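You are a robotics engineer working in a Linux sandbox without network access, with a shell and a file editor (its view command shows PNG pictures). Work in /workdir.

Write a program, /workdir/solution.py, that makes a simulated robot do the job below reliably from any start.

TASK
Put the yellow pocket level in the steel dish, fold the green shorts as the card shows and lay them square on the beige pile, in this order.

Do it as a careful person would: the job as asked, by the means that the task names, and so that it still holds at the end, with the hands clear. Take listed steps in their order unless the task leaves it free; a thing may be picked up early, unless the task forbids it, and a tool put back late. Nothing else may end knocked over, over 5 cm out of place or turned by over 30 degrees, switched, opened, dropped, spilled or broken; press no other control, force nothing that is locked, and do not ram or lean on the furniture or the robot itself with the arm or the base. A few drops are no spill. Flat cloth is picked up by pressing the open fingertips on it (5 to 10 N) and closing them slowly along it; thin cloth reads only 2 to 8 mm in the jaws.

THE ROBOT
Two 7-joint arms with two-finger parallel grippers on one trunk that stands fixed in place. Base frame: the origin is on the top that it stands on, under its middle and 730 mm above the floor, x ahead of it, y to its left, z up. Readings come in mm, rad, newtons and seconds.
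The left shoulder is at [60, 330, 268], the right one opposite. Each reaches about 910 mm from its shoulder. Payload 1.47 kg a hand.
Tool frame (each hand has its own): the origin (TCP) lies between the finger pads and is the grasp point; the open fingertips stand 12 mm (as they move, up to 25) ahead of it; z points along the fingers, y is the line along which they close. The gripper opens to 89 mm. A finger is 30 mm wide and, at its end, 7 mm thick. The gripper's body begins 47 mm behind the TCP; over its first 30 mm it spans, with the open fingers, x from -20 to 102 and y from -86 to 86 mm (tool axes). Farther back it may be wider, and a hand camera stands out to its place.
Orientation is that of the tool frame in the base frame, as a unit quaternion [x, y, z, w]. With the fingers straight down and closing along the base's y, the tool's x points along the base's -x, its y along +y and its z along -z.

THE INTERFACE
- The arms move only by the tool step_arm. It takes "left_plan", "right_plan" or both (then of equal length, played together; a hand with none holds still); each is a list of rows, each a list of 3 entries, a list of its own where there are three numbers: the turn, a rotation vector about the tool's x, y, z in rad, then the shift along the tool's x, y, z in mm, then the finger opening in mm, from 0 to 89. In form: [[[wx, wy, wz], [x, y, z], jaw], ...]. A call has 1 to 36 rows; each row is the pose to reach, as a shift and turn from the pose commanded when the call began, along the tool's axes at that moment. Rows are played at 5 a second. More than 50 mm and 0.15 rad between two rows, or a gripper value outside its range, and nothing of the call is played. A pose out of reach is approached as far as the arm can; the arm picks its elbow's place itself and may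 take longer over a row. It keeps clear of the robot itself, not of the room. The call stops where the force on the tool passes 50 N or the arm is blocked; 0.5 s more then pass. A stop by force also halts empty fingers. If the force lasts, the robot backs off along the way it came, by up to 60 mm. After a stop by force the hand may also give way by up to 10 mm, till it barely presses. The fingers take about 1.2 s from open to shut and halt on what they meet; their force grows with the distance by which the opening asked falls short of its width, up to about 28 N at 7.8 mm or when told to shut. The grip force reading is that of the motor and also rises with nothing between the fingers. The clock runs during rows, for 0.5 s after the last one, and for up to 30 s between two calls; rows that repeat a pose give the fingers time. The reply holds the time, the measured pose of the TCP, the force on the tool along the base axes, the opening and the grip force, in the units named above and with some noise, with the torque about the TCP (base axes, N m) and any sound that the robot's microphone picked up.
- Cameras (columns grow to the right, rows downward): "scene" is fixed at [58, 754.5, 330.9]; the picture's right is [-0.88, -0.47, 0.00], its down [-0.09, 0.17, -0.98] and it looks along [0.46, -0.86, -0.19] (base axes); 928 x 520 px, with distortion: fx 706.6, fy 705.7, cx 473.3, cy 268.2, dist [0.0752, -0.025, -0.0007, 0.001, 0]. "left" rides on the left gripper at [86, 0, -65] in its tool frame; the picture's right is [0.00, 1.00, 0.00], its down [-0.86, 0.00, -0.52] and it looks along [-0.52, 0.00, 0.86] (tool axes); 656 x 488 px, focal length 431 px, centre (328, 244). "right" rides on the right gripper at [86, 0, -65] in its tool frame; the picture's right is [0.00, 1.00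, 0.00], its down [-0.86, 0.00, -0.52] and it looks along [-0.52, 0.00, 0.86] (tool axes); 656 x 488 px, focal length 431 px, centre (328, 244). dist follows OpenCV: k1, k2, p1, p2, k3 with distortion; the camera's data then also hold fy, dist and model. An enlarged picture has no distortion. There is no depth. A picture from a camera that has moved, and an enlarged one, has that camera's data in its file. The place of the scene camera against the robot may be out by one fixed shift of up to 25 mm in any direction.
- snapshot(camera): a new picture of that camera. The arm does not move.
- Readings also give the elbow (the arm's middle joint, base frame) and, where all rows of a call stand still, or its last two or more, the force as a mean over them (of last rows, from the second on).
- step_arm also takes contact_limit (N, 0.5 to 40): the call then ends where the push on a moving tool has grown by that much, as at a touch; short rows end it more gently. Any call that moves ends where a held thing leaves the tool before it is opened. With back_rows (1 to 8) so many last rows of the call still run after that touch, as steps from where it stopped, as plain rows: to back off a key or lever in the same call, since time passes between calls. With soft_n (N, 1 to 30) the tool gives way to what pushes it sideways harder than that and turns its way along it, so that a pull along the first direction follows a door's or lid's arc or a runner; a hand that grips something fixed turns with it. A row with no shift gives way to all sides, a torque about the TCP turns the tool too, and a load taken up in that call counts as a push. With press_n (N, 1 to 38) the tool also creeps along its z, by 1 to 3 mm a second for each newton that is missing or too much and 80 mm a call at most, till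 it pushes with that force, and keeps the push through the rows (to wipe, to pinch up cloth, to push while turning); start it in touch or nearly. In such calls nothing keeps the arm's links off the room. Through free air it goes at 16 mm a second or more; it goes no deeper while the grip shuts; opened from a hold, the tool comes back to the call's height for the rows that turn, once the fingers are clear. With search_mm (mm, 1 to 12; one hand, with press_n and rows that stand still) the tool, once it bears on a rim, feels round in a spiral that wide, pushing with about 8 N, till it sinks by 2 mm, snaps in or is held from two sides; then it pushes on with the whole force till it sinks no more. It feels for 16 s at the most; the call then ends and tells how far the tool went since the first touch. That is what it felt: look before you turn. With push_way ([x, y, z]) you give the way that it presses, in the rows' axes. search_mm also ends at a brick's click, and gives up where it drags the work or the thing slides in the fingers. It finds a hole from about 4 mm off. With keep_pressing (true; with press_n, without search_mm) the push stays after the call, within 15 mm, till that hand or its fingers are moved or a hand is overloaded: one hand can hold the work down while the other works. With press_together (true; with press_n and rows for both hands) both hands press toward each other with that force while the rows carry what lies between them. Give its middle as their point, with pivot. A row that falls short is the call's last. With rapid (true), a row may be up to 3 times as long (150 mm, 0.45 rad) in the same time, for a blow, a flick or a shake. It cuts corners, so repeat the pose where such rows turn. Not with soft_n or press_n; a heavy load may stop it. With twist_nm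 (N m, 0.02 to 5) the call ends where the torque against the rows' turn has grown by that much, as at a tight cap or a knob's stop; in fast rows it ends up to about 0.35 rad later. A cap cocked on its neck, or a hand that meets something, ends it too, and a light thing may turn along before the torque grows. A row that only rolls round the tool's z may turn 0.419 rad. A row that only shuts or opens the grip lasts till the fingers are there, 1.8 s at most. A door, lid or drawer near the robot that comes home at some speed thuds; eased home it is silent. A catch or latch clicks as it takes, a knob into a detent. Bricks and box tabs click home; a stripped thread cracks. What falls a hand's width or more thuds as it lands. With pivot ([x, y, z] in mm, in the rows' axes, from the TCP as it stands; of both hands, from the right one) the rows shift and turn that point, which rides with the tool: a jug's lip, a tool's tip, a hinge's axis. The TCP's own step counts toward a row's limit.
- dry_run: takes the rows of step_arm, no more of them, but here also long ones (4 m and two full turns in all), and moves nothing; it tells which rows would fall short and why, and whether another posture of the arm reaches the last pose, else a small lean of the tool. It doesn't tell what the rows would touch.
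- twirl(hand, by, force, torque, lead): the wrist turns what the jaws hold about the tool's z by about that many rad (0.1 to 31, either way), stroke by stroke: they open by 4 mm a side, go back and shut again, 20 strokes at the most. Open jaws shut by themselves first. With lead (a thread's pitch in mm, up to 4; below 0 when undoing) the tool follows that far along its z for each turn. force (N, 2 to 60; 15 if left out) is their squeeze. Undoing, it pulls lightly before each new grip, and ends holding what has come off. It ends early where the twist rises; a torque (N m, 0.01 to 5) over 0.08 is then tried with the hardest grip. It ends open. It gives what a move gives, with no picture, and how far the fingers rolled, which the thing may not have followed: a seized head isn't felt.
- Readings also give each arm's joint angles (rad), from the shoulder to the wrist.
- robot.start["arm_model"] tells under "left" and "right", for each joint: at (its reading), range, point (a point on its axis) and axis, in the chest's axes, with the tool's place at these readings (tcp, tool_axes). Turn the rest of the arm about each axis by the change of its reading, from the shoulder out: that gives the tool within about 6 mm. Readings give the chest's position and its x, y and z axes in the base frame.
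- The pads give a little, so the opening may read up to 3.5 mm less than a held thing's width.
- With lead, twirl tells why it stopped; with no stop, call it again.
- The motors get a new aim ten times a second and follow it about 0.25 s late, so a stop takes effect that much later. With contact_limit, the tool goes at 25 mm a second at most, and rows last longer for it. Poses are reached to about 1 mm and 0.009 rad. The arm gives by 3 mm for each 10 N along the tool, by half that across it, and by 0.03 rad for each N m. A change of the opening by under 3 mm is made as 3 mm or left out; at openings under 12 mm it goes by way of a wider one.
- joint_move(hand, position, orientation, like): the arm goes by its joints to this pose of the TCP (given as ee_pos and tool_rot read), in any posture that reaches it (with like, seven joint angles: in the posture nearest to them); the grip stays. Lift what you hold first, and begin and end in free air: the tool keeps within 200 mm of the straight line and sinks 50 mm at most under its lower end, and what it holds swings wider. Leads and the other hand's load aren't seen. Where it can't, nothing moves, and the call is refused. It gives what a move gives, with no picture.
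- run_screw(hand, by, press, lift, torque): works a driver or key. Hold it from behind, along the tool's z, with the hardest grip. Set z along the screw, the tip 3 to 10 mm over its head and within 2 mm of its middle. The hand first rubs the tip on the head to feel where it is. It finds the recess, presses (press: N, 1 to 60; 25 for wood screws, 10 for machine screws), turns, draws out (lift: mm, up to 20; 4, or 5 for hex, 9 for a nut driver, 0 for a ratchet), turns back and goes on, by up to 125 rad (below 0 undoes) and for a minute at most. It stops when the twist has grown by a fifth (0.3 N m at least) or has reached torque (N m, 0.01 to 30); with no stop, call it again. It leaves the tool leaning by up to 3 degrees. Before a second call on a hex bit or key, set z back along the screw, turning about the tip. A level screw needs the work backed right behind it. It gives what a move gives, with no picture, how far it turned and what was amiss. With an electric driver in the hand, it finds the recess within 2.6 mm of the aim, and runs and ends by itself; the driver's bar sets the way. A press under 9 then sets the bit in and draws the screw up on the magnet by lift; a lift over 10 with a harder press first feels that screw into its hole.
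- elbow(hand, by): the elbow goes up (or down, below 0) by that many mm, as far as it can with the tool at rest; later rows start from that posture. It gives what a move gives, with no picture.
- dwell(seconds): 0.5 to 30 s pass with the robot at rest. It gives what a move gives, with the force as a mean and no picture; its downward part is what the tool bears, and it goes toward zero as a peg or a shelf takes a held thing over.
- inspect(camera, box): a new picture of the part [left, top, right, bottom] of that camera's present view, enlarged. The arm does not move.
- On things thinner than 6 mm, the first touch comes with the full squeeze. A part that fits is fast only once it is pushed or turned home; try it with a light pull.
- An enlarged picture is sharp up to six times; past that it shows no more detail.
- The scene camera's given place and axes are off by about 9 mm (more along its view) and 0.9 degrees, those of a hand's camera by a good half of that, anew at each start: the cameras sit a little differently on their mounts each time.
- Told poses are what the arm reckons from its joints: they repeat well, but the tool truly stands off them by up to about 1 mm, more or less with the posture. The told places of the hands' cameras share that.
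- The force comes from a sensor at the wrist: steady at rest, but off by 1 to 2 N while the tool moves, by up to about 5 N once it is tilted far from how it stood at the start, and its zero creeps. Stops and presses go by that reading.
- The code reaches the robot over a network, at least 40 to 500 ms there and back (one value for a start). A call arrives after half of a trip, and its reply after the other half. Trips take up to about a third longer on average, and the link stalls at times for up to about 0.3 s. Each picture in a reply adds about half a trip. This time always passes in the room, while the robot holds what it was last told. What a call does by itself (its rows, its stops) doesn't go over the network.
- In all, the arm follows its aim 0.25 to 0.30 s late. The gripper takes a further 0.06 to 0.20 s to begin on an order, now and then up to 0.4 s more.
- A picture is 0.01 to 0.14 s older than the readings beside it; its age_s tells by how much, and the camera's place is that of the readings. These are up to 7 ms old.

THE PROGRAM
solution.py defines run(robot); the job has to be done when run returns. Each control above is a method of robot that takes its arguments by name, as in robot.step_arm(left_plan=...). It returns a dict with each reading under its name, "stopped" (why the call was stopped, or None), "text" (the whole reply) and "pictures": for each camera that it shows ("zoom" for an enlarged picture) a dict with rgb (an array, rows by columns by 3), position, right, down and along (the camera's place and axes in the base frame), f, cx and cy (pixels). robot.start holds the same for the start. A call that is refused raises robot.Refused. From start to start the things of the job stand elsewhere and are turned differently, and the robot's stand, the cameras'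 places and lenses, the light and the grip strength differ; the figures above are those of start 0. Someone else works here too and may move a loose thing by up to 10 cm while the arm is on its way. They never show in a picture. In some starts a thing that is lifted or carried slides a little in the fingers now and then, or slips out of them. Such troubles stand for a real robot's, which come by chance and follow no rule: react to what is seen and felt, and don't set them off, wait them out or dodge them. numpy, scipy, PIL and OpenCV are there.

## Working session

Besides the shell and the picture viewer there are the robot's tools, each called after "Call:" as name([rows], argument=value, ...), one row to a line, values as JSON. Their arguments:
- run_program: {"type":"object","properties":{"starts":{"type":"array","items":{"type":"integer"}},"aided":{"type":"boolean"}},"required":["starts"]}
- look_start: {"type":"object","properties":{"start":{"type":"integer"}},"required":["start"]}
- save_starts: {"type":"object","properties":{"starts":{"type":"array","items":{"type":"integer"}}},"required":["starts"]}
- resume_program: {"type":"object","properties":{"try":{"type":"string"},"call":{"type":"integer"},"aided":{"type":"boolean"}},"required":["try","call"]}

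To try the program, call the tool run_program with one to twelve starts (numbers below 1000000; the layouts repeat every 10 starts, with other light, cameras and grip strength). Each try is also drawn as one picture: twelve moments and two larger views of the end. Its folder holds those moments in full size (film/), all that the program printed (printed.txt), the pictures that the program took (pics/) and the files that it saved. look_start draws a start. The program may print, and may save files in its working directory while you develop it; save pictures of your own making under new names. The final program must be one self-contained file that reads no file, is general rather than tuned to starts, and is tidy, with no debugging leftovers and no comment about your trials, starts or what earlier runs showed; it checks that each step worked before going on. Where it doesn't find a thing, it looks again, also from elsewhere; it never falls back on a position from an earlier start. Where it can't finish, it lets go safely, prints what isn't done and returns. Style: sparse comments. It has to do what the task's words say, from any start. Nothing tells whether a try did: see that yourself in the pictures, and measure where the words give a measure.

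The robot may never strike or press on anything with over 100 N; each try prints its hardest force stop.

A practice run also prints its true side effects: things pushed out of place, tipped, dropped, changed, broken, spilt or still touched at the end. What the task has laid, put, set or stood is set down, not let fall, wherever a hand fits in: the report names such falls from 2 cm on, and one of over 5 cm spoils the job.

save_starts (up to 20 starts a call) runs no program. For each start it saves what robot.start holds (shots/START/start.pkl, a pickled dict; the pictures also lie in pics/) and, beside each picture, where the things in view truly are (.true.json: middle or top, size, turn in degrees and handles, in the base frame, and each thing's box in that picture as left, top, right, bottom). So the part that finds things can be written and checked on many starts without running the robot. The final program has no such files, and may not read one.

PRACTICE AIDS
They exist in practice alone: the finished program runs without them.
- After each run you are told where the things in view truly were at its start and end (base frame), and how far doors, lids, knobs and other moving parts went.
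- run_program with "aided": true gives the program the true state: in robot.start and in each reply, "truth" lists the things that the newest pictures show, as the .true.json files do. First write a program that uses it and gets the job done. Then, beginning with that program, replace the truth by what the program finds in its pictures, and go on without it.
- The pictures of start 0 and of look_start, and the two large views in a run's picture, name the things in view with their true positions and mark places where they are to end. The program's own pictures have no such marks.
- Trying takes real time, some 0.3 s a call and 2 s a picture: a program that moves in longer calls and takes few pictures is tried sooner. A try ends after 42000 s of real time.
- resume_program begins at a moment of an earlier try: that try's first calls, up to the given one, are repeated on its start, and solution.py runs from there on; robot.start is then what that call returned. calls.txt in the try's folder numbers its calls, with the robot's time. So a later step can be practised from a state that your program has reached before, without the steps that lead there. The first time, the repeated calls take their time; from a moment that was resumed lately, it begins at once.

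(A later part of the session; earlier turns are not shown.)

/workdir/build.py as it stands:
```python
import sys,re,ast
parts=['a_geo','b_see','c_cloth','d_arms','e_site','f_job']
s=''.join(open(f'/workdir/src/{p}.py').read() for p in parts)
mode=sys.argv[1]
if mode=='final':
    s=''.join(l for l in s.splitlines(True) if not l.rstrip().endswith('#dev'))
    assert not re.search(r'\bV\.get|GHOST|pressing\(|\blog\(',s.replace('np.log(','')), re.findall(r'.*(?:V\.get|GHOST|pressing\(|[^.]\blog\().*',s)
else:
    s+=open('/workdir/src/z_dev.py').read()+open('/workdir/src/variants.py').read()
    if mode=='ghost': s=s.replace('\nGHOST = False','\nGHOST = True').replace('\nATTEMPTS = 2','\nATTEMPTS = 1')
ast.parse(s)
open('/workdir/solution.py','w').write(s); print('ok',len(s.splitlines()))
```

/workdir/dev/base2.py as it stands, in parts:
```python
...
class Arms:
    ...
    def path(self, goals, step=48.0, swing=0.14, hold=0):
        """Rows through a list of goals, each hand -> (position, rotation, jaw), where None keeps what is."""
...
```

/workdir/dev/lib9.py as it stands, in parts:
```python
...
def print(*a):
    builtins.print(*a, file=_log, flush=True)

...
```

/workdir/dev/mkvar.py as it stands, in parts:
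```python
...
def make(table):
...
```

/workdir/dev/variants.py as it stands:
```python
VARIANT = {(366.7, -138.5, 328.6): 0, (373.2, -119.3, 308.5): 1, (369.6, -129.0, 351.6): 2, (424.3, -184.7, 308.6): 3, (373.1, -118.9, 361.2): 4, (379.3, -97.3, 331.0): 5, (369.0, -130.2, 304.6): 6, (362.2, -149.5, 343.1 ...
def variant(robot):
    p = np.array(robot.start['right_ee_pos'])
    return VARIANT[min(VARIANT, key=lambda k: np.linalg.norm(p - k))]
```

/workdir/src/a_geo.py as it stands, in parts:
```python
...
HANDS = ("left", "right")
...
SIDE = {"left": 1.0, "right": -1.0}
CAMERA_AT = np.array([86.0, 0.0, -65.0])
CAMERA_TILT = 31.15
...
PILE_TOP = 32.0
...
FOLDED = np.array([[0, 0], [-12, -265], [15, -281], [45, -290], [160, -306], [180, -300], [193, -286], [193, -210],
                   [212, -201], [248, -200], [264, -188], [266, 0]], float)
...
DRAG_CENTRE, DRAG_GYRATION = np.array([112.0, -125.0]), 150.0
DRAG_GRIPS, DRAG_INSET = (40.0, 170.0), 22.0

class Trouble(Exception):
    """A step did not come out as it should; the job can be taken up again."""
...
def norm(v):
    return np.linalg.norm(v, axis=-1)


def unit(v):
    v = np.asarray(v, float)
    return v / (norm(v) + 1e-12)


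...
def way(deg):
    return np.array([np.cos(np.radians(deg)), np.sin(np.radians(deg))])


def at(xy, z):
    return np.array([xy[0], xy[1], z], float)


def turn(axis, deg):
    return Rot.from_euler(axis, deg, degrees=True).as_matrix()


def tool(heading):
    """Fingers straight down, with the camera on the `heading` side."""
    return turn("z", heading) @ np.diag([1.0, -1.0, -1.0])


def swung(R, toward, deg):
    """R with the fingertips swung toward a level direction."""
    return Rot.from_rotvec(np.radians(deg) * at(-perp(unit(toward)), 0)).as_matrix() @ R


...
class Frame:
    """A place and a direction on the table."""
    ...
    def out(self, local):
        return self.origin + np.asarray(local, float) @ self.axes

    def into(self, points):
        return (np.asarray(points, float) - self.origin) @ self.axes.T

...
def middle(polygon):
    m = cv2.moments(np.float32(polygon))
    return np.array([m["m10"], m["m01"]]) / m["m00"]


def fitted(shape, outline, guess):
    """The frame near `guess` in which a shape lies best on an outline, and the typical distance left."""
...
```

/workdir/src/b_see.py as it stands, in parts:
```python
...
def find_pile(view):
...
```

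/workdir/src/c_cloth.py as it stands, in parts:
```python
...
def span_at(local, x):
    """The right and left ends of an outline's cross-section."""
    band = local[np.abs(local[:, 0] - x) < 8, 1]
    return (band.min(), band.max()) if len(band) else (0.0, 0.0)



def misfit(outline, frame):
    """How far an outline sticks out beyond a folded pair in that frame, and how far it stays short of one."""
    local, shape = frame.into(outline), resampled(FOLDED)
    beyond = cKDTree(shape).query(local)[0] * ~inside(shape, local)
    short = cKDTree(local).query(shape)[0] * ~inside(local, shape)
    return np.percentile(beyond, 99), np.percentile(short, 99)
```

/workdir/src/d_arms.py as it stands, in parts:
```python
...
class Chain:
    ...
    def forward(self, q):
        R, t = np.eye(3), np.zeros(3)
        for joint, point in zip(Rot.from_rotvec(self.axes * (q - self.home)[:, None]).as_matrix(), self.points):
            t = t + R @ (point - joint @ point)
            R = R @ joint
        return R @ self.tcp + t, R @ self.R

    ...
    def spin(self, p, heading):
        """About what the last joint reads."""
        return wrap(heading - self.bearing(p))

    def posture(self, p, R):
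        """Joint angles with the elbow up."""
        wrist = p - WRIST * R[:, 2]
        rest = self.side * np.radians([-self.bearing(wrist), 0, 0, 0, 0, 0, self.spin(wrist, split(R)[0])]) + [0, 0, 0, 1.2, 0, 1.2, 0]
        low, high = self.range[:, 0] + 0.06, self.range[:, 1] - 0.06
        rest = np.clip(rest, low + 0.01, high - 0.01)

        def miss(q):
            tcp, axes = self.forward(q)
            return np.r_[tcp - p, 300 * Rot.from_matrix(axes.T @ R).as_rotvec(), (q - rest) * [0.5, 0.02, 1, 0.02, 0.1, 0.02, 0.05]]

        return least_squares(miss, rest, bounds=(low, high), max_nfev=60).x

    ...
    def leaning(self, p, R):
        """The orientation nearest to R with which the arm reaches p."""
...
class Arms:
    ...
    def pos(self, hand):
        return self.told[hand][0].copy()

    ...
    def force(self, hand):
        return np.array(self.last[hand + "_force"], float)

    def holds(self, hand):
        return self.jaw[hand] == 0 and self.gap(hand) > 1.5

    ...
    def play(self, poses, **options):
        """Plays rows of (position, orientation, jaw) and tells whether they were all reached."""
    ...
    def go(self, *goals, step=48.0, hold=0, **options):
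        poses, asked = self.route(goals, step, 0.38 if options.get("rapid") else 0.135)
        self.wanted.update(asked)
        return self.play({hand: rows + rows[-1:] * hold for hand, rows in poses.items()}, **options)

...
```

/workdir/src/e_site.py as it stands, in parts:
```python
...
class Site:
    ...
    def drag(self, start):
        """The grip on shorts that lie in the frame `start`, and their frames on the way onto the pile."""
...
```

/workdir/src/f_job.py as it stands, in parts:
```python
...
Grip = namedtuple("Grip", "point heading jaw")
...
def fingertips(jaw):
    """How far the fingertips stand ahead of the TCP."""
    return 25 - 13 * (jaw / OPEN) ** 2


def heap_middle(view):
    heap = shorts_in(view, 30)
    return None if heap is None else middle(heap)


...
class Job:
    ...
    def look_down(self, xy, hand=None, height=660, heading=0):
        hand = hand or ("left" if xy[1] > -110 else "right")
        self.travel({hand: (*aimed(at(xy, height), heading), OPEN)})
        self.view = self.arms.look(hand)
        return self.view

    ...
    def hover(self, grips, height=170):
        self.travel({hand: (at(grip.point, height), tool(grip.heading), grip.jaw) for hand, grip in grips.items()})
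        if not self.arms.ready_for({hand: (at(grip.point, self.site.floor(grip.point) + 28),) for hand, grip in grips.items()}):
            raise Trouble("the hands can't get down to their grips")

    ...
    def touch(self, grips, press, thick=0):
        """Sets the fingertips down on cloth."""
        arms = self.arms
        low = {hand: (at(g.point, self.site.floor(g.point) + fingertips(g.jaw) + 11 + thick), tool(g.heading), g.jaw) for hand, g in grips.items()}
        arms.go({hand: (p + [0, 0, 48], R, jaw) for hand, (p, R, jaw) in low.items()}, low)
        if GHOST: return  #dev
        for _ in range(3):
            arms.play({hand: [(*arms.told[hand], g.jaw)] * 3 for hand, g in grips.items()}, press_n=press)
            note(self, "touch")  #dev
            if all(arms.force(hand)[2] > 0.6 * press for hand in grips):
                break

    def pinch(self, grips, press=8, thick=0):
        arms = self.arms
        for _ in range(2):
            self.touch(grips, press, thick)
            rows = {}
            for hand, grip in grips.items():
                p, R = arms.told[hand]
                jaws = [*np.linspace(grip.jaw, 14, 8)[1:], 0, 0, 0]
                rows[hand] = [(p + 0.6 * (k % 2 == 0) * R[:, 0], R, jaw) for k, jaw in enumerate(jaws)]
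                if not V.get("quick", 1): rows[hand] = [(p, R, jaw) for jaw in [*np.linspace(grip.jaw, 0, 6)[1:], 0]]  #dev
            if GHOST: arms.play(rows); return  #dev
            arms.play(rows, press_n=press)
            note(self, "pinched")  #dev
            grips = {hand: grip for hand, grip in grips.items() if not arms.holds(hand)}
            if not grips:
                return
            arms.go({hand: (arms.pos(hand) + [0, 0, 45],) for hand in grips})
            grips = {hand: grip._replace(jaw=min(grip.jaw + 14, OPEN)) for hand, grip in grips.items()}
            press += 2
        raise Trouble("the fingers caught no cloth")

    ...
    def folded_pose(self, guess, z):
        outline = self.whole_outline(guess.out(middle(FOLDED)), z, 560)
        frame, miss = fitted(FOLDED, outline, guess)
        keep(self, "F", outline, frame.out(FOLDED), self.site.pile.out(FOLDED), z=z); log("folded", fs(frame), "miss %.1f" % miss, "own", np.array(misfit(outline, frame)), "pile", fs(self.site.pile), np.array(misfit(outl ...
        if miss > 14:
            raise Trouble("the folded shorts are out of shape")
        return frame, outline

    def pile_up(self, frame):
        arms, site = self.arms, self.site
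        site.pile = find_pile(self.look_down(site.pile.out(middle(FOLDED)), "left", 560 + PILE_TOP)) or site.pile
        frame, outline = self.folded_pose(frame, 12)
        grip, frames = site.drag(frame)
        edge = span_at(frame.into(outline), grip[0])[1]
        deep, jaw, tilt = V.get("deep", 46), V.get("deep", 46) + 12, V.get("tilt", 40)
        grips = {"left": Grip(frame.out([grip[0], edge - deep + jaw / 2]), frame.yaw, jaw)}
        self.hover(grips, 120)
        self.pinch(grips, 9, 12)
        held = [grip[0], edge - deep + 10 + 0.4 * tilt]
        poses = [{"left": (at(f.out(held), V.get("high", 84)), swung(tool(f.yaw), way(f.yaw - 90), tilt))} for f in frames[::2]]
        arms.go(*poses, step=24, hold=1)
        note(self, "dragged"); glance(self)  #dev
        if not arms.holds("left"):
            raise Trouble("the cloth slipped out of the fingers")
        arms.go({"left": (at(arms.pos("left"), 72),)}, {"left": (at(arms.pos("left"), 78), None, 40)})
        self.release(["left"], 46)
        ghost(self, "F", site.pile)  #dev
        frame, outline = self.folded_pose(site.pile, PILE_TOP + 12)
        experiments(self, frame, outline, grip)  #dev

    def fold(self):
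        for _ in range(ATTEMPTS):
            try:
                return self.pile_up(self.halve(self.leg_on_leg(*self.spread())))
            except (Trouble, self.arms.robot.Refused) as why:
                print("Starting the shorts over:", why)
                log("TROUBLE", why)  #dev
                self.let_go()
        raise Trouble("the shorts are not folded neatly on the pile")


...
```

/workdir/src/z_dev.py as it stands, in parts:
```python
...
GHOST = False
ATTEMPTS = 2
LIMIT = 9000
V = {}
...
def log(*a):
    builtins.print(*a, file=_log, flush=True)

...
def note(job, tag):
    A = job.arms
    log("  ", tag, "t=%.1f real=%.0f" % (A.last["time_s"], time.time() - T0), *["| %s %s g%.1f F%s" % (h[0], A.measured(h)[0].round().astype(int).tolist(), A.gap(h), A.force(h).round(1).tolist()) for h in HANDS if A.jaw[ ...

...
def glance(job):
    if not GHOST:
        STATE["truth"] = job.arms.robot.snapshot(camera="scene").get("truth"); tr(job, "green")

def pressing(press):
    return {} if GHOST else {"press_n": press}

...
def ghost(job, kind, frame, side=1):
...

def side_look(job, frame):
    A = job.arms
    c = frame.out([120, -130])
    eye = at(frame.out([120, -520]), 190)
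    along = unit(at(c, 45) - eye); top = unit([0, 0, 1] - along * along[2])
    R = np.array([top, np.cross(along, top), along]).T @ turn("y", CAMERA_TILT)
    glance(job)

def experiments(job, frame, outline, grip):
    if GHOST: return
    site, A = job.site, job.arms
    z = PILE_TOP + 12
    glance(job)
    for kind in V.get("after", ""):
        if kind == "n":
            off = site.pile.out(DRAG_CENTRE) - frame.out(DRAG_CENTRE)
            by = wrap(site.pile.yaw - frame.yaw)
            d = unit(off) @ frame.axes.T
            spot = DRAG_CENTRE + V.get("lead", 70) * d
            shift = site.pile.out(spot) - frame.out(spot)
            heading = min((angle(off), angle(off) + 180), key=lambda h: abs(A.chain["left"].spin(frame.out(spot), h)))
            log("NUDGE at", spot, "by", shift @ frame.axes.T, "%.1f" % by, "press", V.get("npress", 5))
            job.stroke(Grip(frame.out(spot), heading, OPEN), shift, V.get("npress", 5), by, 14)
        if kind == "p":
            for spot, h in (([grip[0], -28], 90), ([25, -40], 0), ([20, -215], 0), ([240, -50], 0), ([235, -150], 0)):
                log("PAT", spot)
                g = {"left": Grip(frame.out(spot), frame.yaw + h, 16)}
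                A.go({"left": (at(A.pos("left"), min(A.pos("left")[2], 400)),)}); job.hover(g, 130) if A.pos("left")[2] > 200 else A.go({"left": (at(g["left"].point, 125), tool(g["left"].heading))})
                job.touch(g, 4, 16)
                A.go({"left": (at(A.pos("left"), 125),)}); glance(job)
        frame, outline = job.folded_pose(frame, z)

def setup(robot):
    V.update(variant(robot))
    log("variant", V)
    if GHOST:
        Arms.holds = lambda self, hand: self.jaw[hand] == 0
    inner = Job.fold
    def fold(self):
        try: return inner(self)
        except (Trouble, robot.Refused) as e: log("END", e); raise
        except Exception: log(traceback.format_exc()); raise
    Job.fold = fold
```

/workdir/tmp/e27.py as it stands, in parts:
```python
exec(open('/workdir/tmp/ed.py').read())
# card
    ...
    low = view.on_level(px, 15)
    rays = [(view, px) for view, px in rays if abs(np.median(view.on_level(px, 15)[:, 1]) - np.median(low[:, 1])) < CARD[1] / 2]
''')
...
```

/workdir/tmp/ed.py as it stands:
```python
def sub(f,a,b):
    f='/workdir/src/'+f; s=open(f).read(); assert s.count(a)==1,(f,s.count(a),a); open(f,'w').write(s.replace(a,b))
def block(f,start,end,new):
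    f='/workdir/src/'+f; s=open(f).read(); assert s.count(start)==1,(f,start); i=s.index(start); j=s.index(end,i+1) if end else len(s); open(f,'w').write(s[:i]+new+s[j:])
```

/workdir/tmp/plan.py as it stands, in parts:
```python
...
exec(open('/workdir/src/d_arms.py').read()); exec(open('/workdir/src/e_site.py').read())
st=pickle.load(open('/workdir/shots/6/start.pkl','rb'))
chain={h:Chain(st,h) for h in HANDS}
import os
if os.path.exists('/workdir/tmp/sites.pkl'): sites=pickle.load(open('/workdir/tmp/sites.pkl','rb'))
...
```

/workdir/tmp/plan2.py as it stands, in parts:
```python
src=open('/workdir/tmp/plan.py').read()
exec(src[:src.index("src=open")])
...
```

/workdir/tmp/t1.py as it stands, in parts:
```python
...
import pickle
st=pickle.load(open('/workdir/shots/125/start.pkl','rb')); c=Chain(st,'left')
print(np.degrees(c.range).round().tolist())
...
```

```bash
cd /workdir; sed -i "s#f='/workdir/src/'+f;#f='/workdir/src/'+f.removesuffix('.py')+'.py';#" tmp/ed.py; sed -i 's#< CARD\[1\] / 2\]#< 0.7 * CARD[1]]#' tmp/e27.py; python3 tmp/e27.py; grep -h -B1 -A1 "!! posture" runs/026_*/log.txt | cut -c1-200 | head -30; grep -h "   q " runs/026_*/log.txt | python3 -c "
import sys,re,ast
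from collections import Counter
for l in sys.stdin:
    for h,q in re.findall(r\"\('(.)', (\[[^]]*\])\)\",l):
        q=ast.literal_eval(q)
        if abs(q[2])>40: print(h,q)
" | sort | uniq | head -40
```

```text
l [-14, 71, 117, 133, -58, 95, 124]
l [-16, 74, 105, 142, -70, 87, 126]
l [-29, 87, 111, 153, -70, 97, 125]
```

```bash
cd /workdir; cat > tmp/ik.py <<'E'
src=open('/workdir/tmp/plan.py').read()
exec(src[:src.index("import os")])
c=chain['left']; print(np.degrees(c.range).round())
bad=0;n=0
for hand in HANDS:
  c=chain[hand]; s=SIDE[hand]
  for x in (60,100,150,200,300,450,580):
    for y in (-200,-100,-24,52,150,300,600):
      for z,heads in ((300,(0,90,-90,180)),):
        for h in heads:
            p=np.array([x,s*y,z],float)
            if norm(p[:2]-c.shoulder[:2])<140: continue
            R=c.leaning(p,tool(h)); q=c.posture(p,R); n+=1
            if abs(q[2])>0.5 or norm(c.forward(q)[0]-p)>5: bad+=1; print(hand,p,h,np.degrees(q).round(),norm(c.forward(q)[0]-p).round(),c.spin(p,h).round())
print(bad,n)
E
python3 tmp/ik.py | tail -40
```

```text
[[-175.  175.]
 [-116.  118.]
 [-175.  175.]
 [  -3.  181.]
 [-175.  175.]
 [ -95.  178.]
 [-175.  175.]]
left [  60. -200.  300.] 90 [  45.   15.   52.   93.  -12.   78. -172.] 0.0 -180.0
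left [  60. -100.  300.] 90 [ 139.  -14.  -44.  115.  -10.   75. -172.] 0.0 -180.0
left [ 100. -200.  300.] 90 [112.  12. -30.  92.   6.  77. 172.] 0.0 176.0
left [580. 300. 300.] 180 [ -34.   11.   41.   95.   -7.   77. -172.] 0.0 -177.0
right [ 60. 200. 300.] -90 [  45.   15.   52.   93.  -12.   78. -172.] 0.0 180.0
right [ 60. 100. 300.] -90 [ 139.  -14.  -44.  115.  -10.   75. -172.] 0.0 180.0
right [100. 200. 300.] -90 [112.  12. -30.  92.   6.  77. 172.] 0.0 -176.0
right [ 580. -300.  300.] 180 [ -34.   11.   41.   95.   -7.   77. -172.] 0.0 177.0
8 368
```

```bash
cd /workdir; grep -h -B4 -A3 -E "\[-14, 71, 117|\[-16, 74, 105|\[-29, 87, 111" runs/026_*/log.txt | cut -c1-220; sed -i 's/for h in heads:/for h in range(-180,180,20):/; s/if abs(q\[2\])>0.5 or/if abs(c.spin(p,h))<168 and abs(q[2])>0.5 or/' tmp/ik.py; python3 tmp/ik.py | tail
```

```text
   q ('l', [73, -13, 4, 79, -30, 104, 66])
== k05C t=216.4 real=3954 area 208697
      T green work s centre=[346,0,9] own_corners=[[115,-212,6],[134,239,10],[565,156,11],[560,-158,1]] top_z=58 lies_open=0.85
spread (578,-6,-1.1) area 208697 widths [245.2 248.3 261.5 270. ] hems [-454.   18. -456.  -30.]
   q ('l', [-29, 87, 111, 153, -70, 97, 125])
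   touch t=225.0 real=4009 | l [157, 52, 30] g20.0 F[-0.3, -0.1, 0.1]
   touch t=226.4 real=4039 | l [157, 52, 28] g20.0 F[-0.5, 0.5, 5.3]
   stroked t=228.0 real=4076 | l [155, 21, 28] g20.0 F[-0.2, 1.8, 5.5]
   q ('l', [-14, 71, 117, 133, -58, 95, 124])
   hems [-454.  -16. -456.  -34.]
   q ('l', [-16, 74, 105, 142, -70, 87, 126]) ('r', [31, 29, 3, 96, -2, 55, -144])
   touch t=241.8 real=4175 | l [149, -24, 25] g65.9 F[-0.4, 0.9, 1.1] | r [553, -6, 27] g48.3 F[-1.8, -1.3, 6.8]
   touch t=243.2 real=4222 | l [149, -24, 22] g66.4 F[-0.3, 1.3, 7.2] | r [554, -6, 27] g48.8 F[-2.1, -1.6, 8.3]
   pinched t=247.9 real=4387 | l [149, -24, 27] g3.5 F[0.4, 2.1, 7.7] | r [554, -5, 29] g7.2 F[-1.3, -0.1, 7.8]
[[-175.  175.]
 [-116.  118.]
 [-175.  175.]
 [  -3.  181.]
 [-175.  175.]
 [ -95.  178.]
 [-175.  175.]]
0 1656
```

```bash
cd /workdir; f=$(grep -l "\[-14, 71, 117" runs/026_*/log.txt); echo $f; grep -A22 "\[-16, 74, 105" $f | cut -c1-250; sed -n '/^def trail_lay/,/^def diag/p' src/e_site.py >/dev/null; grep -n "joint_move" runs/026_start125/calls.txt | tail -5 | cut -c1-330
```

```text
runs/026_start125/log.txt
   q ('l', [-16, 74, 105, 142, -70, 87, 126]) ('r', [31, 29, 3, 96, -2, 55, -144])
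   touch t=241.8 real=4175 | l [149, -24, 25] g65.9 F[-0.4, 0.9, 1.1] | r [553, -6, 27] g48.3 F[-1.8, -1.3, 6.8]
   touch t=243.2 real=4222 | l [149, -24, 22] g66.4 F[-0.3, 1.3, 7.2] | r [554, -6, 27] g48.8 F[-2.1, -1.6, 8.3]
   pinched t=247.9 real=4387 | l [149, -24, 27] g3.5 F[0.4, 2.1, 7.7] | r [554, -5, 29] g7.2 F[-1.3, -0.1, 7.8]
   place [380. 195.] -8 cost 23.2
   carried t=251.3 real=4487 | l [152, 76, 376] g3.5 F[0.9, -0.7, -1.9] | r [562, 17, 314] g6.4 F[-1.1, 0.1, -0.9]
      T green work s centre=[334,47,211] own_corners=[[97,73,128],[100,94,120],[543,31,125],[546,-9,142]] top_z=365 lies_open=0.15
   carried t=254.0 real=4551 | l [125, -123, 341] g3.5 F[1.1, -0.5, -1.6] | r [535, -181, 260] g6.4 F[-1.5, 0.0, -0.5]
   !! None left hand out of reach, approached as far as the arm can: row 12 (row 12: the arm would meet the robot's body; short by 26.0 mm and 0.07 rad)
   carried t=259.6 real=4732 | l [167, 180, 78] g3.5 F[0.3, -0.5, -0.5] | r [582, 138, 48] g6.4 F[-0.9, -0.5, -0.4]
TROUBLE the hands were held up
   q ('l', [68, -12, 3, 79, -29, 101, 62])
== k06A t=271.3 real=4821 area 116130
      T green work s centre=[349,66,9] own_corners=[[109,-27,7],[114,-11,2],[558,-17,15],[569,-1,31]] top_z=51 lies_open=0.47
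   q ('l', [21, 21, -2, 99, 1, 60, -94])
   corner left [617.  151.8] -> [612.2 153.4] 79
   touch t=281.1 real=4895 | l [588, 139, 27] g54.1 F[-0.8, -0.1, 6.2]
   pinched t=284.6 real=5020 | l [590, 138, 33] g7.2 F[-2.1, 0.1, 10.1]
   place [305. 225.] 0 cost 0.1
   carried t=294.6 real=5287 | l [306, 557, 296] g5.1 F[-0.4, -0.5, -1.2]
   q ('r', [69, 3, 12, 95, -32, 79, 86])
== k07T t=298.6 real=5402 area 47356
      T green work s centre=[288,441,89] own_corners=[[273,245,20],[346,277,2],[346,549,120],[369,520,165]] top_z=294 lies_open=0.22
138:138 271.3 s joint_move
140:140 275.9 s joint_move
150:150 298.6 s joint_move
152:152 301.1 s joint_move
168:168 333.1 s joint_move
```

```bash
cd /workdir; grep -c "posture" runs/026_start125/solution.py; cat > tmp/ik2.py <<'E'
src=open('/workdir/tmp/plan.py').read()
exec(src[:src.index("import os")].replace("shots/6/","shots/125/"))
c=chain['left']
for p in ((157,52,300),(149,-24,300),(150,0,300),(140,20,300)):
    p=np.array(p,float)
    for h in (-1,179,0,-3):
        R=c.leaning(p,tool(h)); q=c.posture(p,R); print(p,h,np.degrees(q).round(),norm(c.forward(q)[0]-p).round())
E
python3 tmp/ik2.py
```

```text
6
[157.  52. 300.] -1 [-17.  79. 136. 131. -48. 114. 127.] 0.0
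[157.  52. 300.] 179 [  71.  -37.   -0.  137.    0.   79. -110.] 0.0
[157.  52. 300.] 0 [-17.  79. 136. 131. -48. 114. 128.] 0.0
[157.  52. 300.] -3 [-17.  79. 136. 131. -48. 114. 125.] 0.0
[149. -24. 300.] -1 [-12.  65. 126. 122. -49. 103. 122.] 0.0
[149. -24. 300.] 179 [  76.  -22.   -0.  127.    0.   75. -105.] 0.0
[149. -24. 300.] 0 [-12.  65. 126. 122. -49. 103. 123.] 0.0
[149. -24. 300.] -3 [-12.  65. 126. 122. -49. 103. 120.] 0.0
[150.   0. 300.] -1 [-14.  70. 129. 125. -49. 107. 124.] 0.0
[150.   0. 300.] 179 [  75.  -27.   -0.  131.    0.   76. -106.] 0.0
[150.   0. 300.] 0 [-14.  70. 129. 125. -49. 107. 125.] 0.0
[150.   0. 300.] -3 [-14.  70. 129. 125. -49. 107. 122.] 0.0
[140.  20. 300.] -1 [-13.  74. 132. 128. -49. 110. 128.] 0.0
[140.  20. 300.] 179 [  76.  -31.   -0.  134.    0.   77. -105.] 0.0
[140.  20. 300.] 0 [-13.  74. 132. 128. -49. 110. 129.] 0.0
[140.  20. 300.] -3 [-13.  74. 132. 128. -49. 110. 126.] 0.0
```

```bash
cd /workdir; python3 - <<'E'
exec(open('/workdir/tmp/ed.py').read())
sub('d_arms','[0.5, 0.02, 1, 0.02, 0.1, 0.02, 0.05]]','[0.5, 0.02, 60, 0.02, 0.1, 0.02, 0.05]]')
sub('d_arms','+ [0, 0, 0, 1.2, 0, 1.2, 0]','+ [0, -0.2, 0, 1.7, 0, 1.3, 0]')
E
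python3 tmp/ik2.py | head -8; for s in 6 125 121; do sed "s#exec(src\[:src.index(\"import os\")\])#exec(src[:src.index('import os')].replace('shots/6/','shots/$s/'))#" tmp/ik.py > tmp/ik3.py; python3 tmp/ik3.py | tail -n +8 | tail -5; done
```

```text
[157.  52. 300.] -1 [ 71. -37.  -0. 137.   0.  79.  70.] 0.0
[157.  52. 300.] 179 [  71.  -37.   -0.  137.    0.   79. -110.] 0.0
[157.  52. 300.] 0 [ 71. -37.  -0. 137.   0.  79.  71.] 0.0
[157.  52. 300.] -3 [ 71. -37.  -0. 137.   0.  79.  68.] 0.0
[149. -24. 300.] -1 [ 76. -22.  -0. 127.   0.  75.  75.] 0.0
[149. -24. 300.] 179 [  76.  -22.   -0.  127.    0.   75. -105.] 0.0
[149. -24. 300.] 0 [ 76. -22.  -0. 127.   0.  75.  76.] 0.0
[149. -24. 300.] -3 [ 76. -22.  -0. 127.   0.  75.  73.] 0.0
right [ 450. -600.  300.] 140 [ -33.   -1.   -1.  106.   -1.   75. -172.] 5.0 175.0
right [580. 100. 300.] -140 [ 47.  40. -16.  52.  12.  83. 172.] 6.0 -180.0
right [ 580. -150.  300.] -160 [ 29.  15. -14.  86.   6.  79. 172.] 9.0 -179.0
right [ 580. -300.  300.] -180 [  -1.    8.    7.   95.   -3.   77. -172.] 7.0 177.0
22 1656
right [ 450. -600.  300.] 140 [ -33.   -1.   -1.  106.   -1.   75. -172.] 5.0 175.0
right [580. 100. 300.] -140 [ 47.  40. -17.  52.  12.  83. 172.] 6.0 -180.0
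right [ 580. -150.  300.] -160 [ 29.  15. -14.  86.   6.  79. 172.] 9.0 -179.0
right [ 580. -300.  300.] -180 [  -1.    9.    7.   95.   -3.   77. -172.] 7.0 177.0
23 1656
right [ 450. -600.  300.] 140 [ -33.   -1.   -1.  106.   -1.   75. -172.] 5.0 175.0
right [580. 100. 300.] -140 [ 47.  40. -17.  52.  12.  83. 172.] 6.0 -180.0
right [ 580. -150.  300.] -160 [ 29.  15. -14.  86.   6.  79. 172.] 9.0 -179.0
right [ 580. -300.  300.] -180 [  -1.    9.    7.   95.   -3.   77. -172.] 7.0 177.0
23 1656
```

```bash
cd /workdir; cat > tmp/e28.py <<'E'
exec(open('/workdir/tmp/ed.py').read())
sub('a_geo','DRAG_GRIPS, DRAG_INSET = (40.0, 170.0), 22.0','DRAG_GRIPS, DRAG_INSET = (45.0, 150.0), 45.0\nSTACK = 11.0  # thickness of the folded shorts under a fingertip')
sub('f_job','''def heap_middle(view):''','''def at_edge(frame, point, z, tilt, gap):
    """The pose of a hand that leans outward over the shorts' left edge, with its inner fingertip at a point of theirs."""
    R = swung(tool(frame.yaw), way(frame.yaw - 90), tilt)
    return at(frame.out(point), z) - fingertips(gap) * R[:, 2] - gap / 2 * R[:, 1], R


def astride(frame, point, z, step, jaw):
    """The same, with the outer fingertip lower by `step`."""
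    gap = max(jaw, 22)
    return *at_edge(frame, point, z, np.degrees(np.arcsin(step / (gap + 7))), gap), jaw


def heap_middle(view):''')
block('f_job','''        if GHOST: return  #dev
        for _ in range(3):
            arms.play(''','    def pinch(','''        self.bear(list(grips), press)

    def bear(self, hands, press, share=0.6):
        arms = self.arms
        if GHOST: return  #dev
        for _ in range(3):
            arms.play({hand: [(*arms.told[hand], arms.jaw[hand])] * 3 for hand in hands}, press_n=press)
            note(self, "touch")  #dev
            if all(arms.force(hand)[2] > share * press for hand in hands):
                break

''')
sub('f_job','''                if not V.get("quick", 1): rows[hand] = [(p, R, jaw) for jaw in [*np.linspace(grip.jaw, 0, 6)[1:], 0]]  #dev
''','')
sub('f_job','''        frame, miss = fitted(FOLDED, outline, guess)
''','''        frame, miss = fitted(FOLDED, outline, guess)
        frame = Frame(frame.out(box_edges(outline, frame).mean(0)), frame.yaw)
''')
sub('f_job','"box", frame.into(outline).min(0), frame.into(outline).max(0))','"box", box_edges(outline, frame).ravel(), "on pile", box_edges(outline, self.site.pile).ravel())')
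sub('c_cloth','''    return (band.min(), band.max()) if len(band) else (0.0, 0.0)


''','''    return (band.min(), band.max()) if len(band) else (0.0, 0.0)


def box_edges(outline, frame):
    """Where the lowest and the highest x and y of an outline lie from those of a folded pair in that frame."""
    local = frame.into(outline)
    return np.array([local.min(0) - FOLDED.min(0), local.max(0) - FOLDED.max(0)])

''')
sub('c_cloth','''np.percentile(short, 99)''','''np.percentile(short, 99)\n''')
block('f_job','    def pile_up(self','    def fold(self','''    def scoop(self, frame, point, jaw):
        """Pins the folded shorts with one finger and sweeps the other in along the table, so that it takes every layer."""
        arms, step = self.arms, V.get("h", STACK)
        self.hover({"left": Grip(frame.out(point + [0, jaw / 2]), frame.yaw, jaw)}, 120)
        arms.go({"left": astride(frame, point, step + 45, step, jaw)}, {"left": astride(frame, point, step + 9, step, jaw)})
        self.bear(["left"], 12, 0.75)
        shift = arms.pos("left") - astride(frame, point, step, step, jaw)[0]
        log("   scoop shift", shift)  #dev
        rows = [astride(frame, point, step - 3 * (1 - now / jaw), step, now) for now in (*np.linspace(jaw, 14, 10)[1:], 0, 0, 0)]
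        arms.play({"left": [(p + shift, arms.chain["left"].leaning(p, R), now) for p, R, now in rows]}, **pressing(12))
        arms.wanted["left"] = rows[-1][1]
        note(self, "scooped")  #dev
        if not arms.holds("left"):
            raise Trouble("the fingers caught no cloth")

    def pile_up(self, frame):
        arms, site = self.arms, self.site
        site.pile = find_pile(self.look_down(site.pile.out(middle(FOLDED)), "left", 560 + PILE_TOP)) or site.pile
        frame, outline = self.folded_pose(frame, 12)
        grip, frames = site.drag(frame)
        deep = V.get("deep", 62)
        point = np.array([grip[0], span_at(frame.into(outline), grip[0])[1] - deep])
        self.scoop(frame, point, deep + 8)
        point, gap = point + [0, V.get("over", 4)], arms.gap("left")
        heights = np.interp(range(len(frames)), [0, len(frames) / 2, len(frames) - 1], [V.get("high", 70), V.get("high", 70), 68])
        arms.go(*({"left": at_edge(f, point, z, V.get("tilt", 40), gap)} for f, z in zip(frames[::2], heights[::2])), step=24, hold=1)
        note(self, "dragged"); glance(self)  #dev
        if not arms.holds("left"):
            raise Trouble("the cloth slipped out of the fingers")
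        frame = frames[-1]
        if V.get("rel") == "tilt":  #dev
            arms.go({"left": (*at_edge(frame, point, PILE_TOP + 34, 40, 40), 40)}, hold=1)  #dev
            arms.go({"left": (arms.pos("left") + at(40 * way(frame.yaw + 90), 8),)}, {"left": (arms.pos("left") + at(70 * way(frame.yaw + 90), 60),)}, step=20)  #dev
        else:  #dev
         z = PILE_TOP + V.get("iron", 17)
         arms.go({"left": astride(frame, point, z, 13, 0)}, *({"left": astride(frame, point, z, 13, jaw)} for jaw in (30, 42, 54, 66)),
                {"left": astride(frame, point + [0, deep + 20], z, 13, 66)}, {"left": astride(frame, point + [0, deep + 25], z + 60, 13, 66)}, step=20)
        note(self, "let go")  #dev
        ghost(self, "F", site.pile)  #dev
        frame, outline = self.folded_pose(site.pile, PILE_TOP + 12)
        experiments(self, frame, outline, grip)  #dev

''')
block('z_dev','def side_look','def setup','''def side_look(job, frame):
    """A low look at the pile from the right, by the right hand."""
    c = frame.out([130, -150])
    eye = np.array([330., c[1] - 470, 190])
    along = unit(at(c, 50) - eye); top = unit([0, 0, 1] - along * along[2])
    R = np.array([top, np.cross(along, top), along]).T @ turn("y", CAMERA_TILT)
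    return eye - R @ CAMERA_AT, R

def experiments(job, frame, outline, grip):
    site, A = job.site, job.arms
    z = PILE_TOP + 12
    glance(job)
    def pose(spot, h, heading, jaw, toward=90, tilt=0):
        R = swung(tool(frame.yaw + heading), way(frame.yaw + toward), tilt)
        return {"left": (at(frame.out(spot), PILE_TOP + h) - fingertips(jaw) * R[:, 2], R, jaw)}
    for kind in V.get("after", ""):
        job.hover({"left": Grip(frame.out([200, -100]), frame.yaw, 20)}, 140)
        if kind == "w":
            h = V.get("wh", 18)
            log("SWEEP", h)
            A.go(pose([240, -25], 70, 0, 16, 90, 20)); A.go(pose([240, -25], h, 0, 16, 90, 20), pose([240, -120], h, 0, 16, 90, 20), step=18)
            note(job, "mid")
            A.go(pose([238, -225], h, 0, 16, 90, 20), pose([238, -225], 70, 0, 16, 90, 20), step=18); glance(job)
        if kind == "p":
            for spot, heading, jaw in (([243, -165], 0, 30), ([12, -210], 0, 60), ([14, -70], 0, 70), ([246, -40], 0, 40)):
                log("PAT", spot)
                A.go(pose(spot, 70, heading, jaw)); A.go(pose(spot, 25, heading, jaw), pose(spot, V.get("ph", 12), heading, jaw), hold=2)
                note(job, "pat"); A.go(pose(spot, 70, heading, jaw)); glance(job)
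        frame, outline = job.folded_pose(frame, z)

''')
sub('z_dev','LIMIT = 9000','LIMIT = 5200')
sub('z_dev','ATTEMPTS = 2','ATTEMPTS = 2')
E
python3 tmp/e28.py; sed -n '/def touch/,/def handiest/p' src/f_job.py; python3 build.py ghost
```

```text
    def touch(self, grips, press, thick=0):
        """Sets the fingertips down on cloth."""
        arms = self.arms
        low = {hand: (at(g.point, self.site.floor(g.point) + fingertips(g.jaw) + 11 + thick), tool(g.heading), g.jaw) for hand, g in grips.items()}
        arms.go({hand: (p + [0, 0, 48], R, jaw) for hand, (p, R, jaw) in low.items()}, low)
        self.bear(list(grips), press)

    def bear(self, hands, press, share=0.6):
        arms = self.arms
        if GHOST: return  #dev
        for _ in range(3):
            arms.play({hand: [(*arms.told[hand], arms.jaw[hand])] * 3 for hand in hands}, press_n=press)
            note(self, "touch")  #dev
            if all(arms.force(hand)[2] > share * press for hand in hands):
                break

    def pinch(self, grips, press=8, thick=0):
        arms = self.arms
        for _ in range(2):
            self.touch(grips, press, thick)
            rows = {}
            for hand, grip in grips.items():
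                p, R = arms.told[hand]
                jaws = [*np.linspace(grip.jaw, 14, 8)[1:], 0, 0, 0]
                rows[hand] = [(p + 0.6 * (k % 2 == 0) * R[:, 0], R, jaw) for k, jaw in enumerate(jaws)]
            if GHOST: arms.play(rows); return  #dev
            arms.play(rows, press_n=press)
            note(self, "pinched")  #dev
            grips = {hand: grip for hand, grip in grips.items() if not arms.holds(hand)}
            if not grips:
                return
            arms.go({hand: (arms.pos(hand) + [0, 0, 45],) for hand in grips})
            grips = {hand: grip._replace(jaw=min(grip.jaw + 14, OPEN)) for hand, grip in grips.items()}
            press += 2
        raise Trouble("the fingers caught no cloth")

    def handiest(self, grip):
ok 1513
```

Call:
save_starts(starts=[140,141,142,143,144,145,146,147,148,149,153,154])

```text
shots/140: start.pkl, pics/000_scene.true.json, pics/000_right.true.json, pics/000_left.true.json
shots/141: start.pkl, pics/000_scene.true.json, pics/000_right.true.json, pics/000_left.true.json
shots/142: start.pkl, pics/000_scene.true.json, pics/000_right.true.json, pics/000_left.true.json
shots/143: start.pkl, pics/000_scene.true.json, pics/000_right.true.json, pics/000_left.true.json
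shots/144: start.pkl, pics/000_scene.true.json, pics/000_right.true.json, pics/000_left.true.json
shots/145: start.pkl, pics/000_scene.true.json, pics/000_right.true.json, pics/000_left.true.json
shots/146: start.pkl, pics/000_scene.true.json, pics/000_right.true.json, pics/000_left.true.json
shots/147: start.pkl, pics/000_scene.true.json, pics/000_right.true.json, pics/000_left.true.json
shots/148: start.pkl, pics/000_scene.true.json, pics/000_right.true.json, pics/000_left.true.json
shots/149: start.pkl, pics/000_scene.true.json, pics/000_right.true.json, pics/000_left.true.json
shots/153: start.pkl, pics/000_scene.true.json, pics/000_right.true.json, pics/000_left.true.json
shots/154: start.pkl, pics/000_scene.true.json, pics/000_right.true.json, pics/000_left.true.json
```

```bash
cd /workdir; cat > tmp/v27.py <<'E'
import sys; sys.path.insert(0,'/workdir/dev'); from mkvar import make
make({140:dict(deep=62,after='wp'),141:dict(deep=75,after='pw',winset=32),142:dict(deep=50,after='wp'),143:dict(deep=62,rel='tilt',after='pw',winset=32),
144:dict(deep=62,high=90,after='wp'),145:dict(deep=75,rel='tilt',h=14,after='pw'),146:dict(deep=62,h=8,after='wp',winset=32),147:dict(deep=50,rel='tilt',after='pw'),
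148:dict(deep=62,tilt=25,iron=21,after='wp',winset=32),149:dict(deep=75,high=90,after='pw'),153:dict(deep=62,h=14,after='wp',wh=14),154:dict(deep=55,high=90,rel='tilt',after='pw',winset=32)})
E
python3 tmp/v27.py; python3 build.py ghost
```

```text
closest 33.73232870704307 12
ok 1513
```

Call:
run_program(starts=[140,141,143,144,145,149], aided=true)

```text
start 140: the program ran to its end; ended at 200 s after 135 calls; force stops 0; side effects: none; picture: runs/028_start140/film.png
truly, at the start (base frame, mm): yellow pocket level middle [279.0, -401.0, 16.0], turned 145.0 degrees; steel dish top [407.0, -601.0, 4.0], turned -113.0 degrees; green work shorts middle [326.0, -117.0, 27.0], its own corners (two of the hem, then the upper outer ends) [[300.0, -87.0, 1.0], [252.0, -182.0, 1.0], [446.0, -187.0, 2.0], [377.0, -58.0, 1.0]], the middle of its top edge [436.0, -36.0, 1.0], 24% lying open; folding card middle [612.0, 145.0, 130.0], turned -95.0 degrees; folded beige shorts middle [345.0, 255.0, 24.0], turned -95.0 degrees; folded beige shorts middle [325.0, 249.0, 8.0], turned -97.0 degrees
truly, at the end (base frame, mm): yellow pocket level middle [193.0, -351.0, 16.0], turned 147.0 degrees; steel dish top [407.0, -601.0, 4.0], turned -113.0 degrees; green work shorts middle [326.0, -117.0, 27.0], its own corners (two of the hem, then the upper outer ends) [[300.0, -87.0, 1.0], [252.0, -182.0, 1.0], [446.0, -187.0, 2.0], [377.0, -58.0, 1.0]], the middle of its top edge [436.0, -36.0, 1.0], 24% lying open; folded beige shorts middle [345.0, 255.0, 24.0], turned -95.0 degrees; folded beige shorts middle [325.0, 249.0, 8.0], turned -97.0 degrees
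Not done: the level won't go into the dish

start 141: the program ran to its end; ended at 352 s after 207 calls; force stops 0; side effects: none; picture: runs/028_start141/film.png
truly, at the start (base frame, mm): yellow pocket level middle [373.0, -72.0, 16.0], turned -42.0 degrees; steel dish top [140.0, -160.0, 4.0], turned -80.0 degrees; green work shorts middle [303.0, 218.0, 27.0], its own corners (two of the hem, then the upper outer ends) [[271.0, 243.0, 1.0], [242.0, 140.0, 1.0], [433.0, 172.0, 2.0], [341.0, 286.0, 1.0]], the middle of its top edge [395.0, 318.0, 1.0], 24% lying open; folding card middle [542.0, 535.0, 130.0], turned -85.0 degrees; steel dish middle [140.0, -160.0, 10.0], turned -80.0 degrees
truly, at the end (base frame, mm): yellow pocket level middle [152.0, -162.0, 20.0], turned 10.0 degrees; steel dish top [140.0, -160.0, 4.0], turned -80.0 degrees; green work shorts middle [303.0, 218.0, 27.0], its own corners (two of the hem, then the upper outer ends) [[271.0, 243.0, 1.0], [242.0, 140.0, 1.0], [433.0, 172.0, 2.0], [341.0, 286.0, 1.0]], the middle of its top edge [395.0, 318.0, 1.0], 24% lying open; steel dish middle [140.0, -160.0, 10.0], turned -80.0 degrees; folding card middle [542.0, 535.0, 130.0], turned -85.0 degrees; folded beige shorts middle [227.0, 604.0, 24.0], turned -95.0 degrees; folded beige shorts middle [207.0, 599.0, 8.0], turned -98.0 degrees

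start 143: the program ran to its end; ended at 312 s after 190 calls; force stops 0; side effects: none; picture: runs/028_start143/film.png
truly, at the start (base frame, mm): yellow pocket level middle [227.0, -83.0, 16.0], turned 154.0 degrees; steel dish top [318.0, -234.0, 4.0], turned -178.0 degrees; green work shorts middle [294.0, 156.0, 27.0], its own corners (two of the hem, then the upper outer ends) [[269.0, 187.0, 1.0], [220.0, 92.0, 1.0], [413.0, 85.0, 2.0], [346.0, 215.0, 1.0]], the middle of its top edge [405.0, 236.0, 1.0], 24% lying open; steel dish middle [318.0, -234.0, 10.0], turned -178.0 degrees
truly, at the end (base frame, mm): yellow pocket level middle [318.0, -233.0, 20.0], turned -90.0 degrees; steel dish top [318.0, -234.0, 4.0], turned -178.0 degrees; green work shorts middle [294.0, 156.0, 27.0], its own corners (two of the hem, then the upper outer ends) [[269.0, 187.0, 1.0], [220.0, 92.0, 1.0], [413.0, 85.0, 2.0], [346.0, 215.0, 1.0]], the middle of its top edge [405.0, 236.0, 1.0], 24% lying open; steel dish middle [318.0, -234.0, 10.0], turned -178.0 degrees; folded beige shorts middle [355.0, 509.0, 24.0], turned -98.0 degrees; folded beige shorts middle [337.0, 506.0, 8.0], turned -100.0 degrees

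start 144: the program ran to its end; ended at 304 s after 188 calls; force stops 0; side effects: none; picture: runs/028_start144/film.png
truly, at the start (base frame, mm): yellow pocket level middle [241.0, -124.0, 16.0], turned 55.0 degrees; steel dish top [386.0, -207.0, 4.0], turned -106.0 degrees; green work shorts middle [293.0, 217.0, 27.0], its own corners (two of the hem, then the upper outer ends) [[263.0, 243.0, 1.0], [228.0, 143.0, 1.0], [420.0, 162.0, 2.0], [336.0, 282.0, 1.0]], the middle of its top edge [391.0, 311.0, 1.0], 24% lying open; steel dish middle [386.0, -207.0, 10.0], turned -106.0 degrees; folding card middle [561.0, 528.0, 130.0], turned -87.0 degrees
truly, at the end (base frame, mm): yellow pocket level middle [387.0, -219.0, 20.0], turned -15.0 degrees; steel dish top [386.0, -207.0, 4.0], turned -106.0 degrees; green work shorts middle [293.0, 217.0, 27.0], its own corners (two of the hem, then the upper outer ends) [[263.0, 243.0, 1.0], [228.0, 143.0, 1.0], [420.0, 162.0, 2.0], [336.0, 282.0, 1.0]], the middle of its top edge [391.0, 311.0, 1.0], 24% lying open; steel dish middle [386.0, -207.0, 10.0], turned -106.0 degrees; folding card middle [561.0, 528.0, 130.0], turned -87.0 degrees; folded beige shorts middle [202.0, 598.0, 24.0], turned -67.0 degrees; folded beige shorts middle [181.0, 593.0, 8.0], turned -70.0 degrees

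start 145: the program ran to its end; ended at 383 s after 209 calls; force stops 0; side effects: none; picture: runs/028_start145/film.png
truly, at the start (base frame, mm): yellow pocket level middle [417.0, -161.0, 16.0], turned 72.0 degrees; green work shorts middle [339.0, 148.0, 27.0], its own corners (two of the hem, then the upper outer ends) [[314.0, 179.0, 1.0], [264.0, 85.0, 1.0], [458.0, 76.0, 2.0], [392.0, 206.0, 1.0]], the middle of its top edge [451.0, 227.0, 1.0], 24% lying open; steel dish middle [186.0, -99.0, 10.0], turned 114.0 degrees
truly, at the end (base frame, mm): yellow pocket level middle [197.0, -104.0, 20.0], turned 25.0 degrees; steel dish top [186.0, -99.0, 4.0], turned 114.0 degrees; green work shorts middle [339.0, 148.0, 27.0], its own corners (two of the hem, then the upper outer ends) [[314.0, 179.0, 1.0], [264.0, 85.0, 1.0], [458.0, 76.0, 2.0], [392.0, 206.0, 1.0]], the middle of its top edge [451.0, 227.0, 1.0], 24% lying open; steel dish middle [186.0, -99.0, 10.0], turned 114.0 degrees

start 149: the program ran to its end; ended at 341 s after 187 calls; force stops 0; side effects: none; picture: runs/028_start149/film.png
truly, at the start (base frame, mm): yellow pocket level middle [61.0, -172.0, 16.0], turned 145.0 degrees; steel dish top [313.0, -265.0, 4.0], turned -80.0 degrees; green work shorts middle [316.0, 119.0, 27.0], its own corners (two of the hem, then the upper outer ends) [[280.0, 135.0, 1.0], [277.0, 29.0, 1.0], [454.0, 106.0, 2.0], [337.0, 194.0, 1.0]], the middle of its top edge [381.0, 239.0, 1.0], 24% lying open; steel dish middle [313.0, -265.0, 10.0], turned -80.0 degrees; folding card middle [616.0, 419.0, 130.0], turned -86.0 degrees
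truly, at the end (base frame, mm): yellow pocket level middle [317.0, -276.0, 20.0], turned 10.0 degrees; steel dish top [313.0, -265.0, 4.0], turned -80.0 degrees; green work shorts middle [316.0, 119.0, 27.0], its own corners (two of the hem, then the upper outer ends) [[280.0, 135.0, 1.0], [277.0, 29.0, 1.0], [454.0, 106.0, 2.0], [337.0, 194.0, 1.0]], the middle of its top edge [381.0, 239.0, 1.0], 24% lying open; steel dish middle [313.0, -265.0, 10.0], turned -80.0 degrees; folded beige shorts middle [306.0, 510.0, 24.0], turned -81.0 degrees; folded beige shorts middle [291.0, 500.0, 8.0], turned -83.0 degrees; folding card middle [616.0, 419.0, 130.0], turned -86.0 degrees
```

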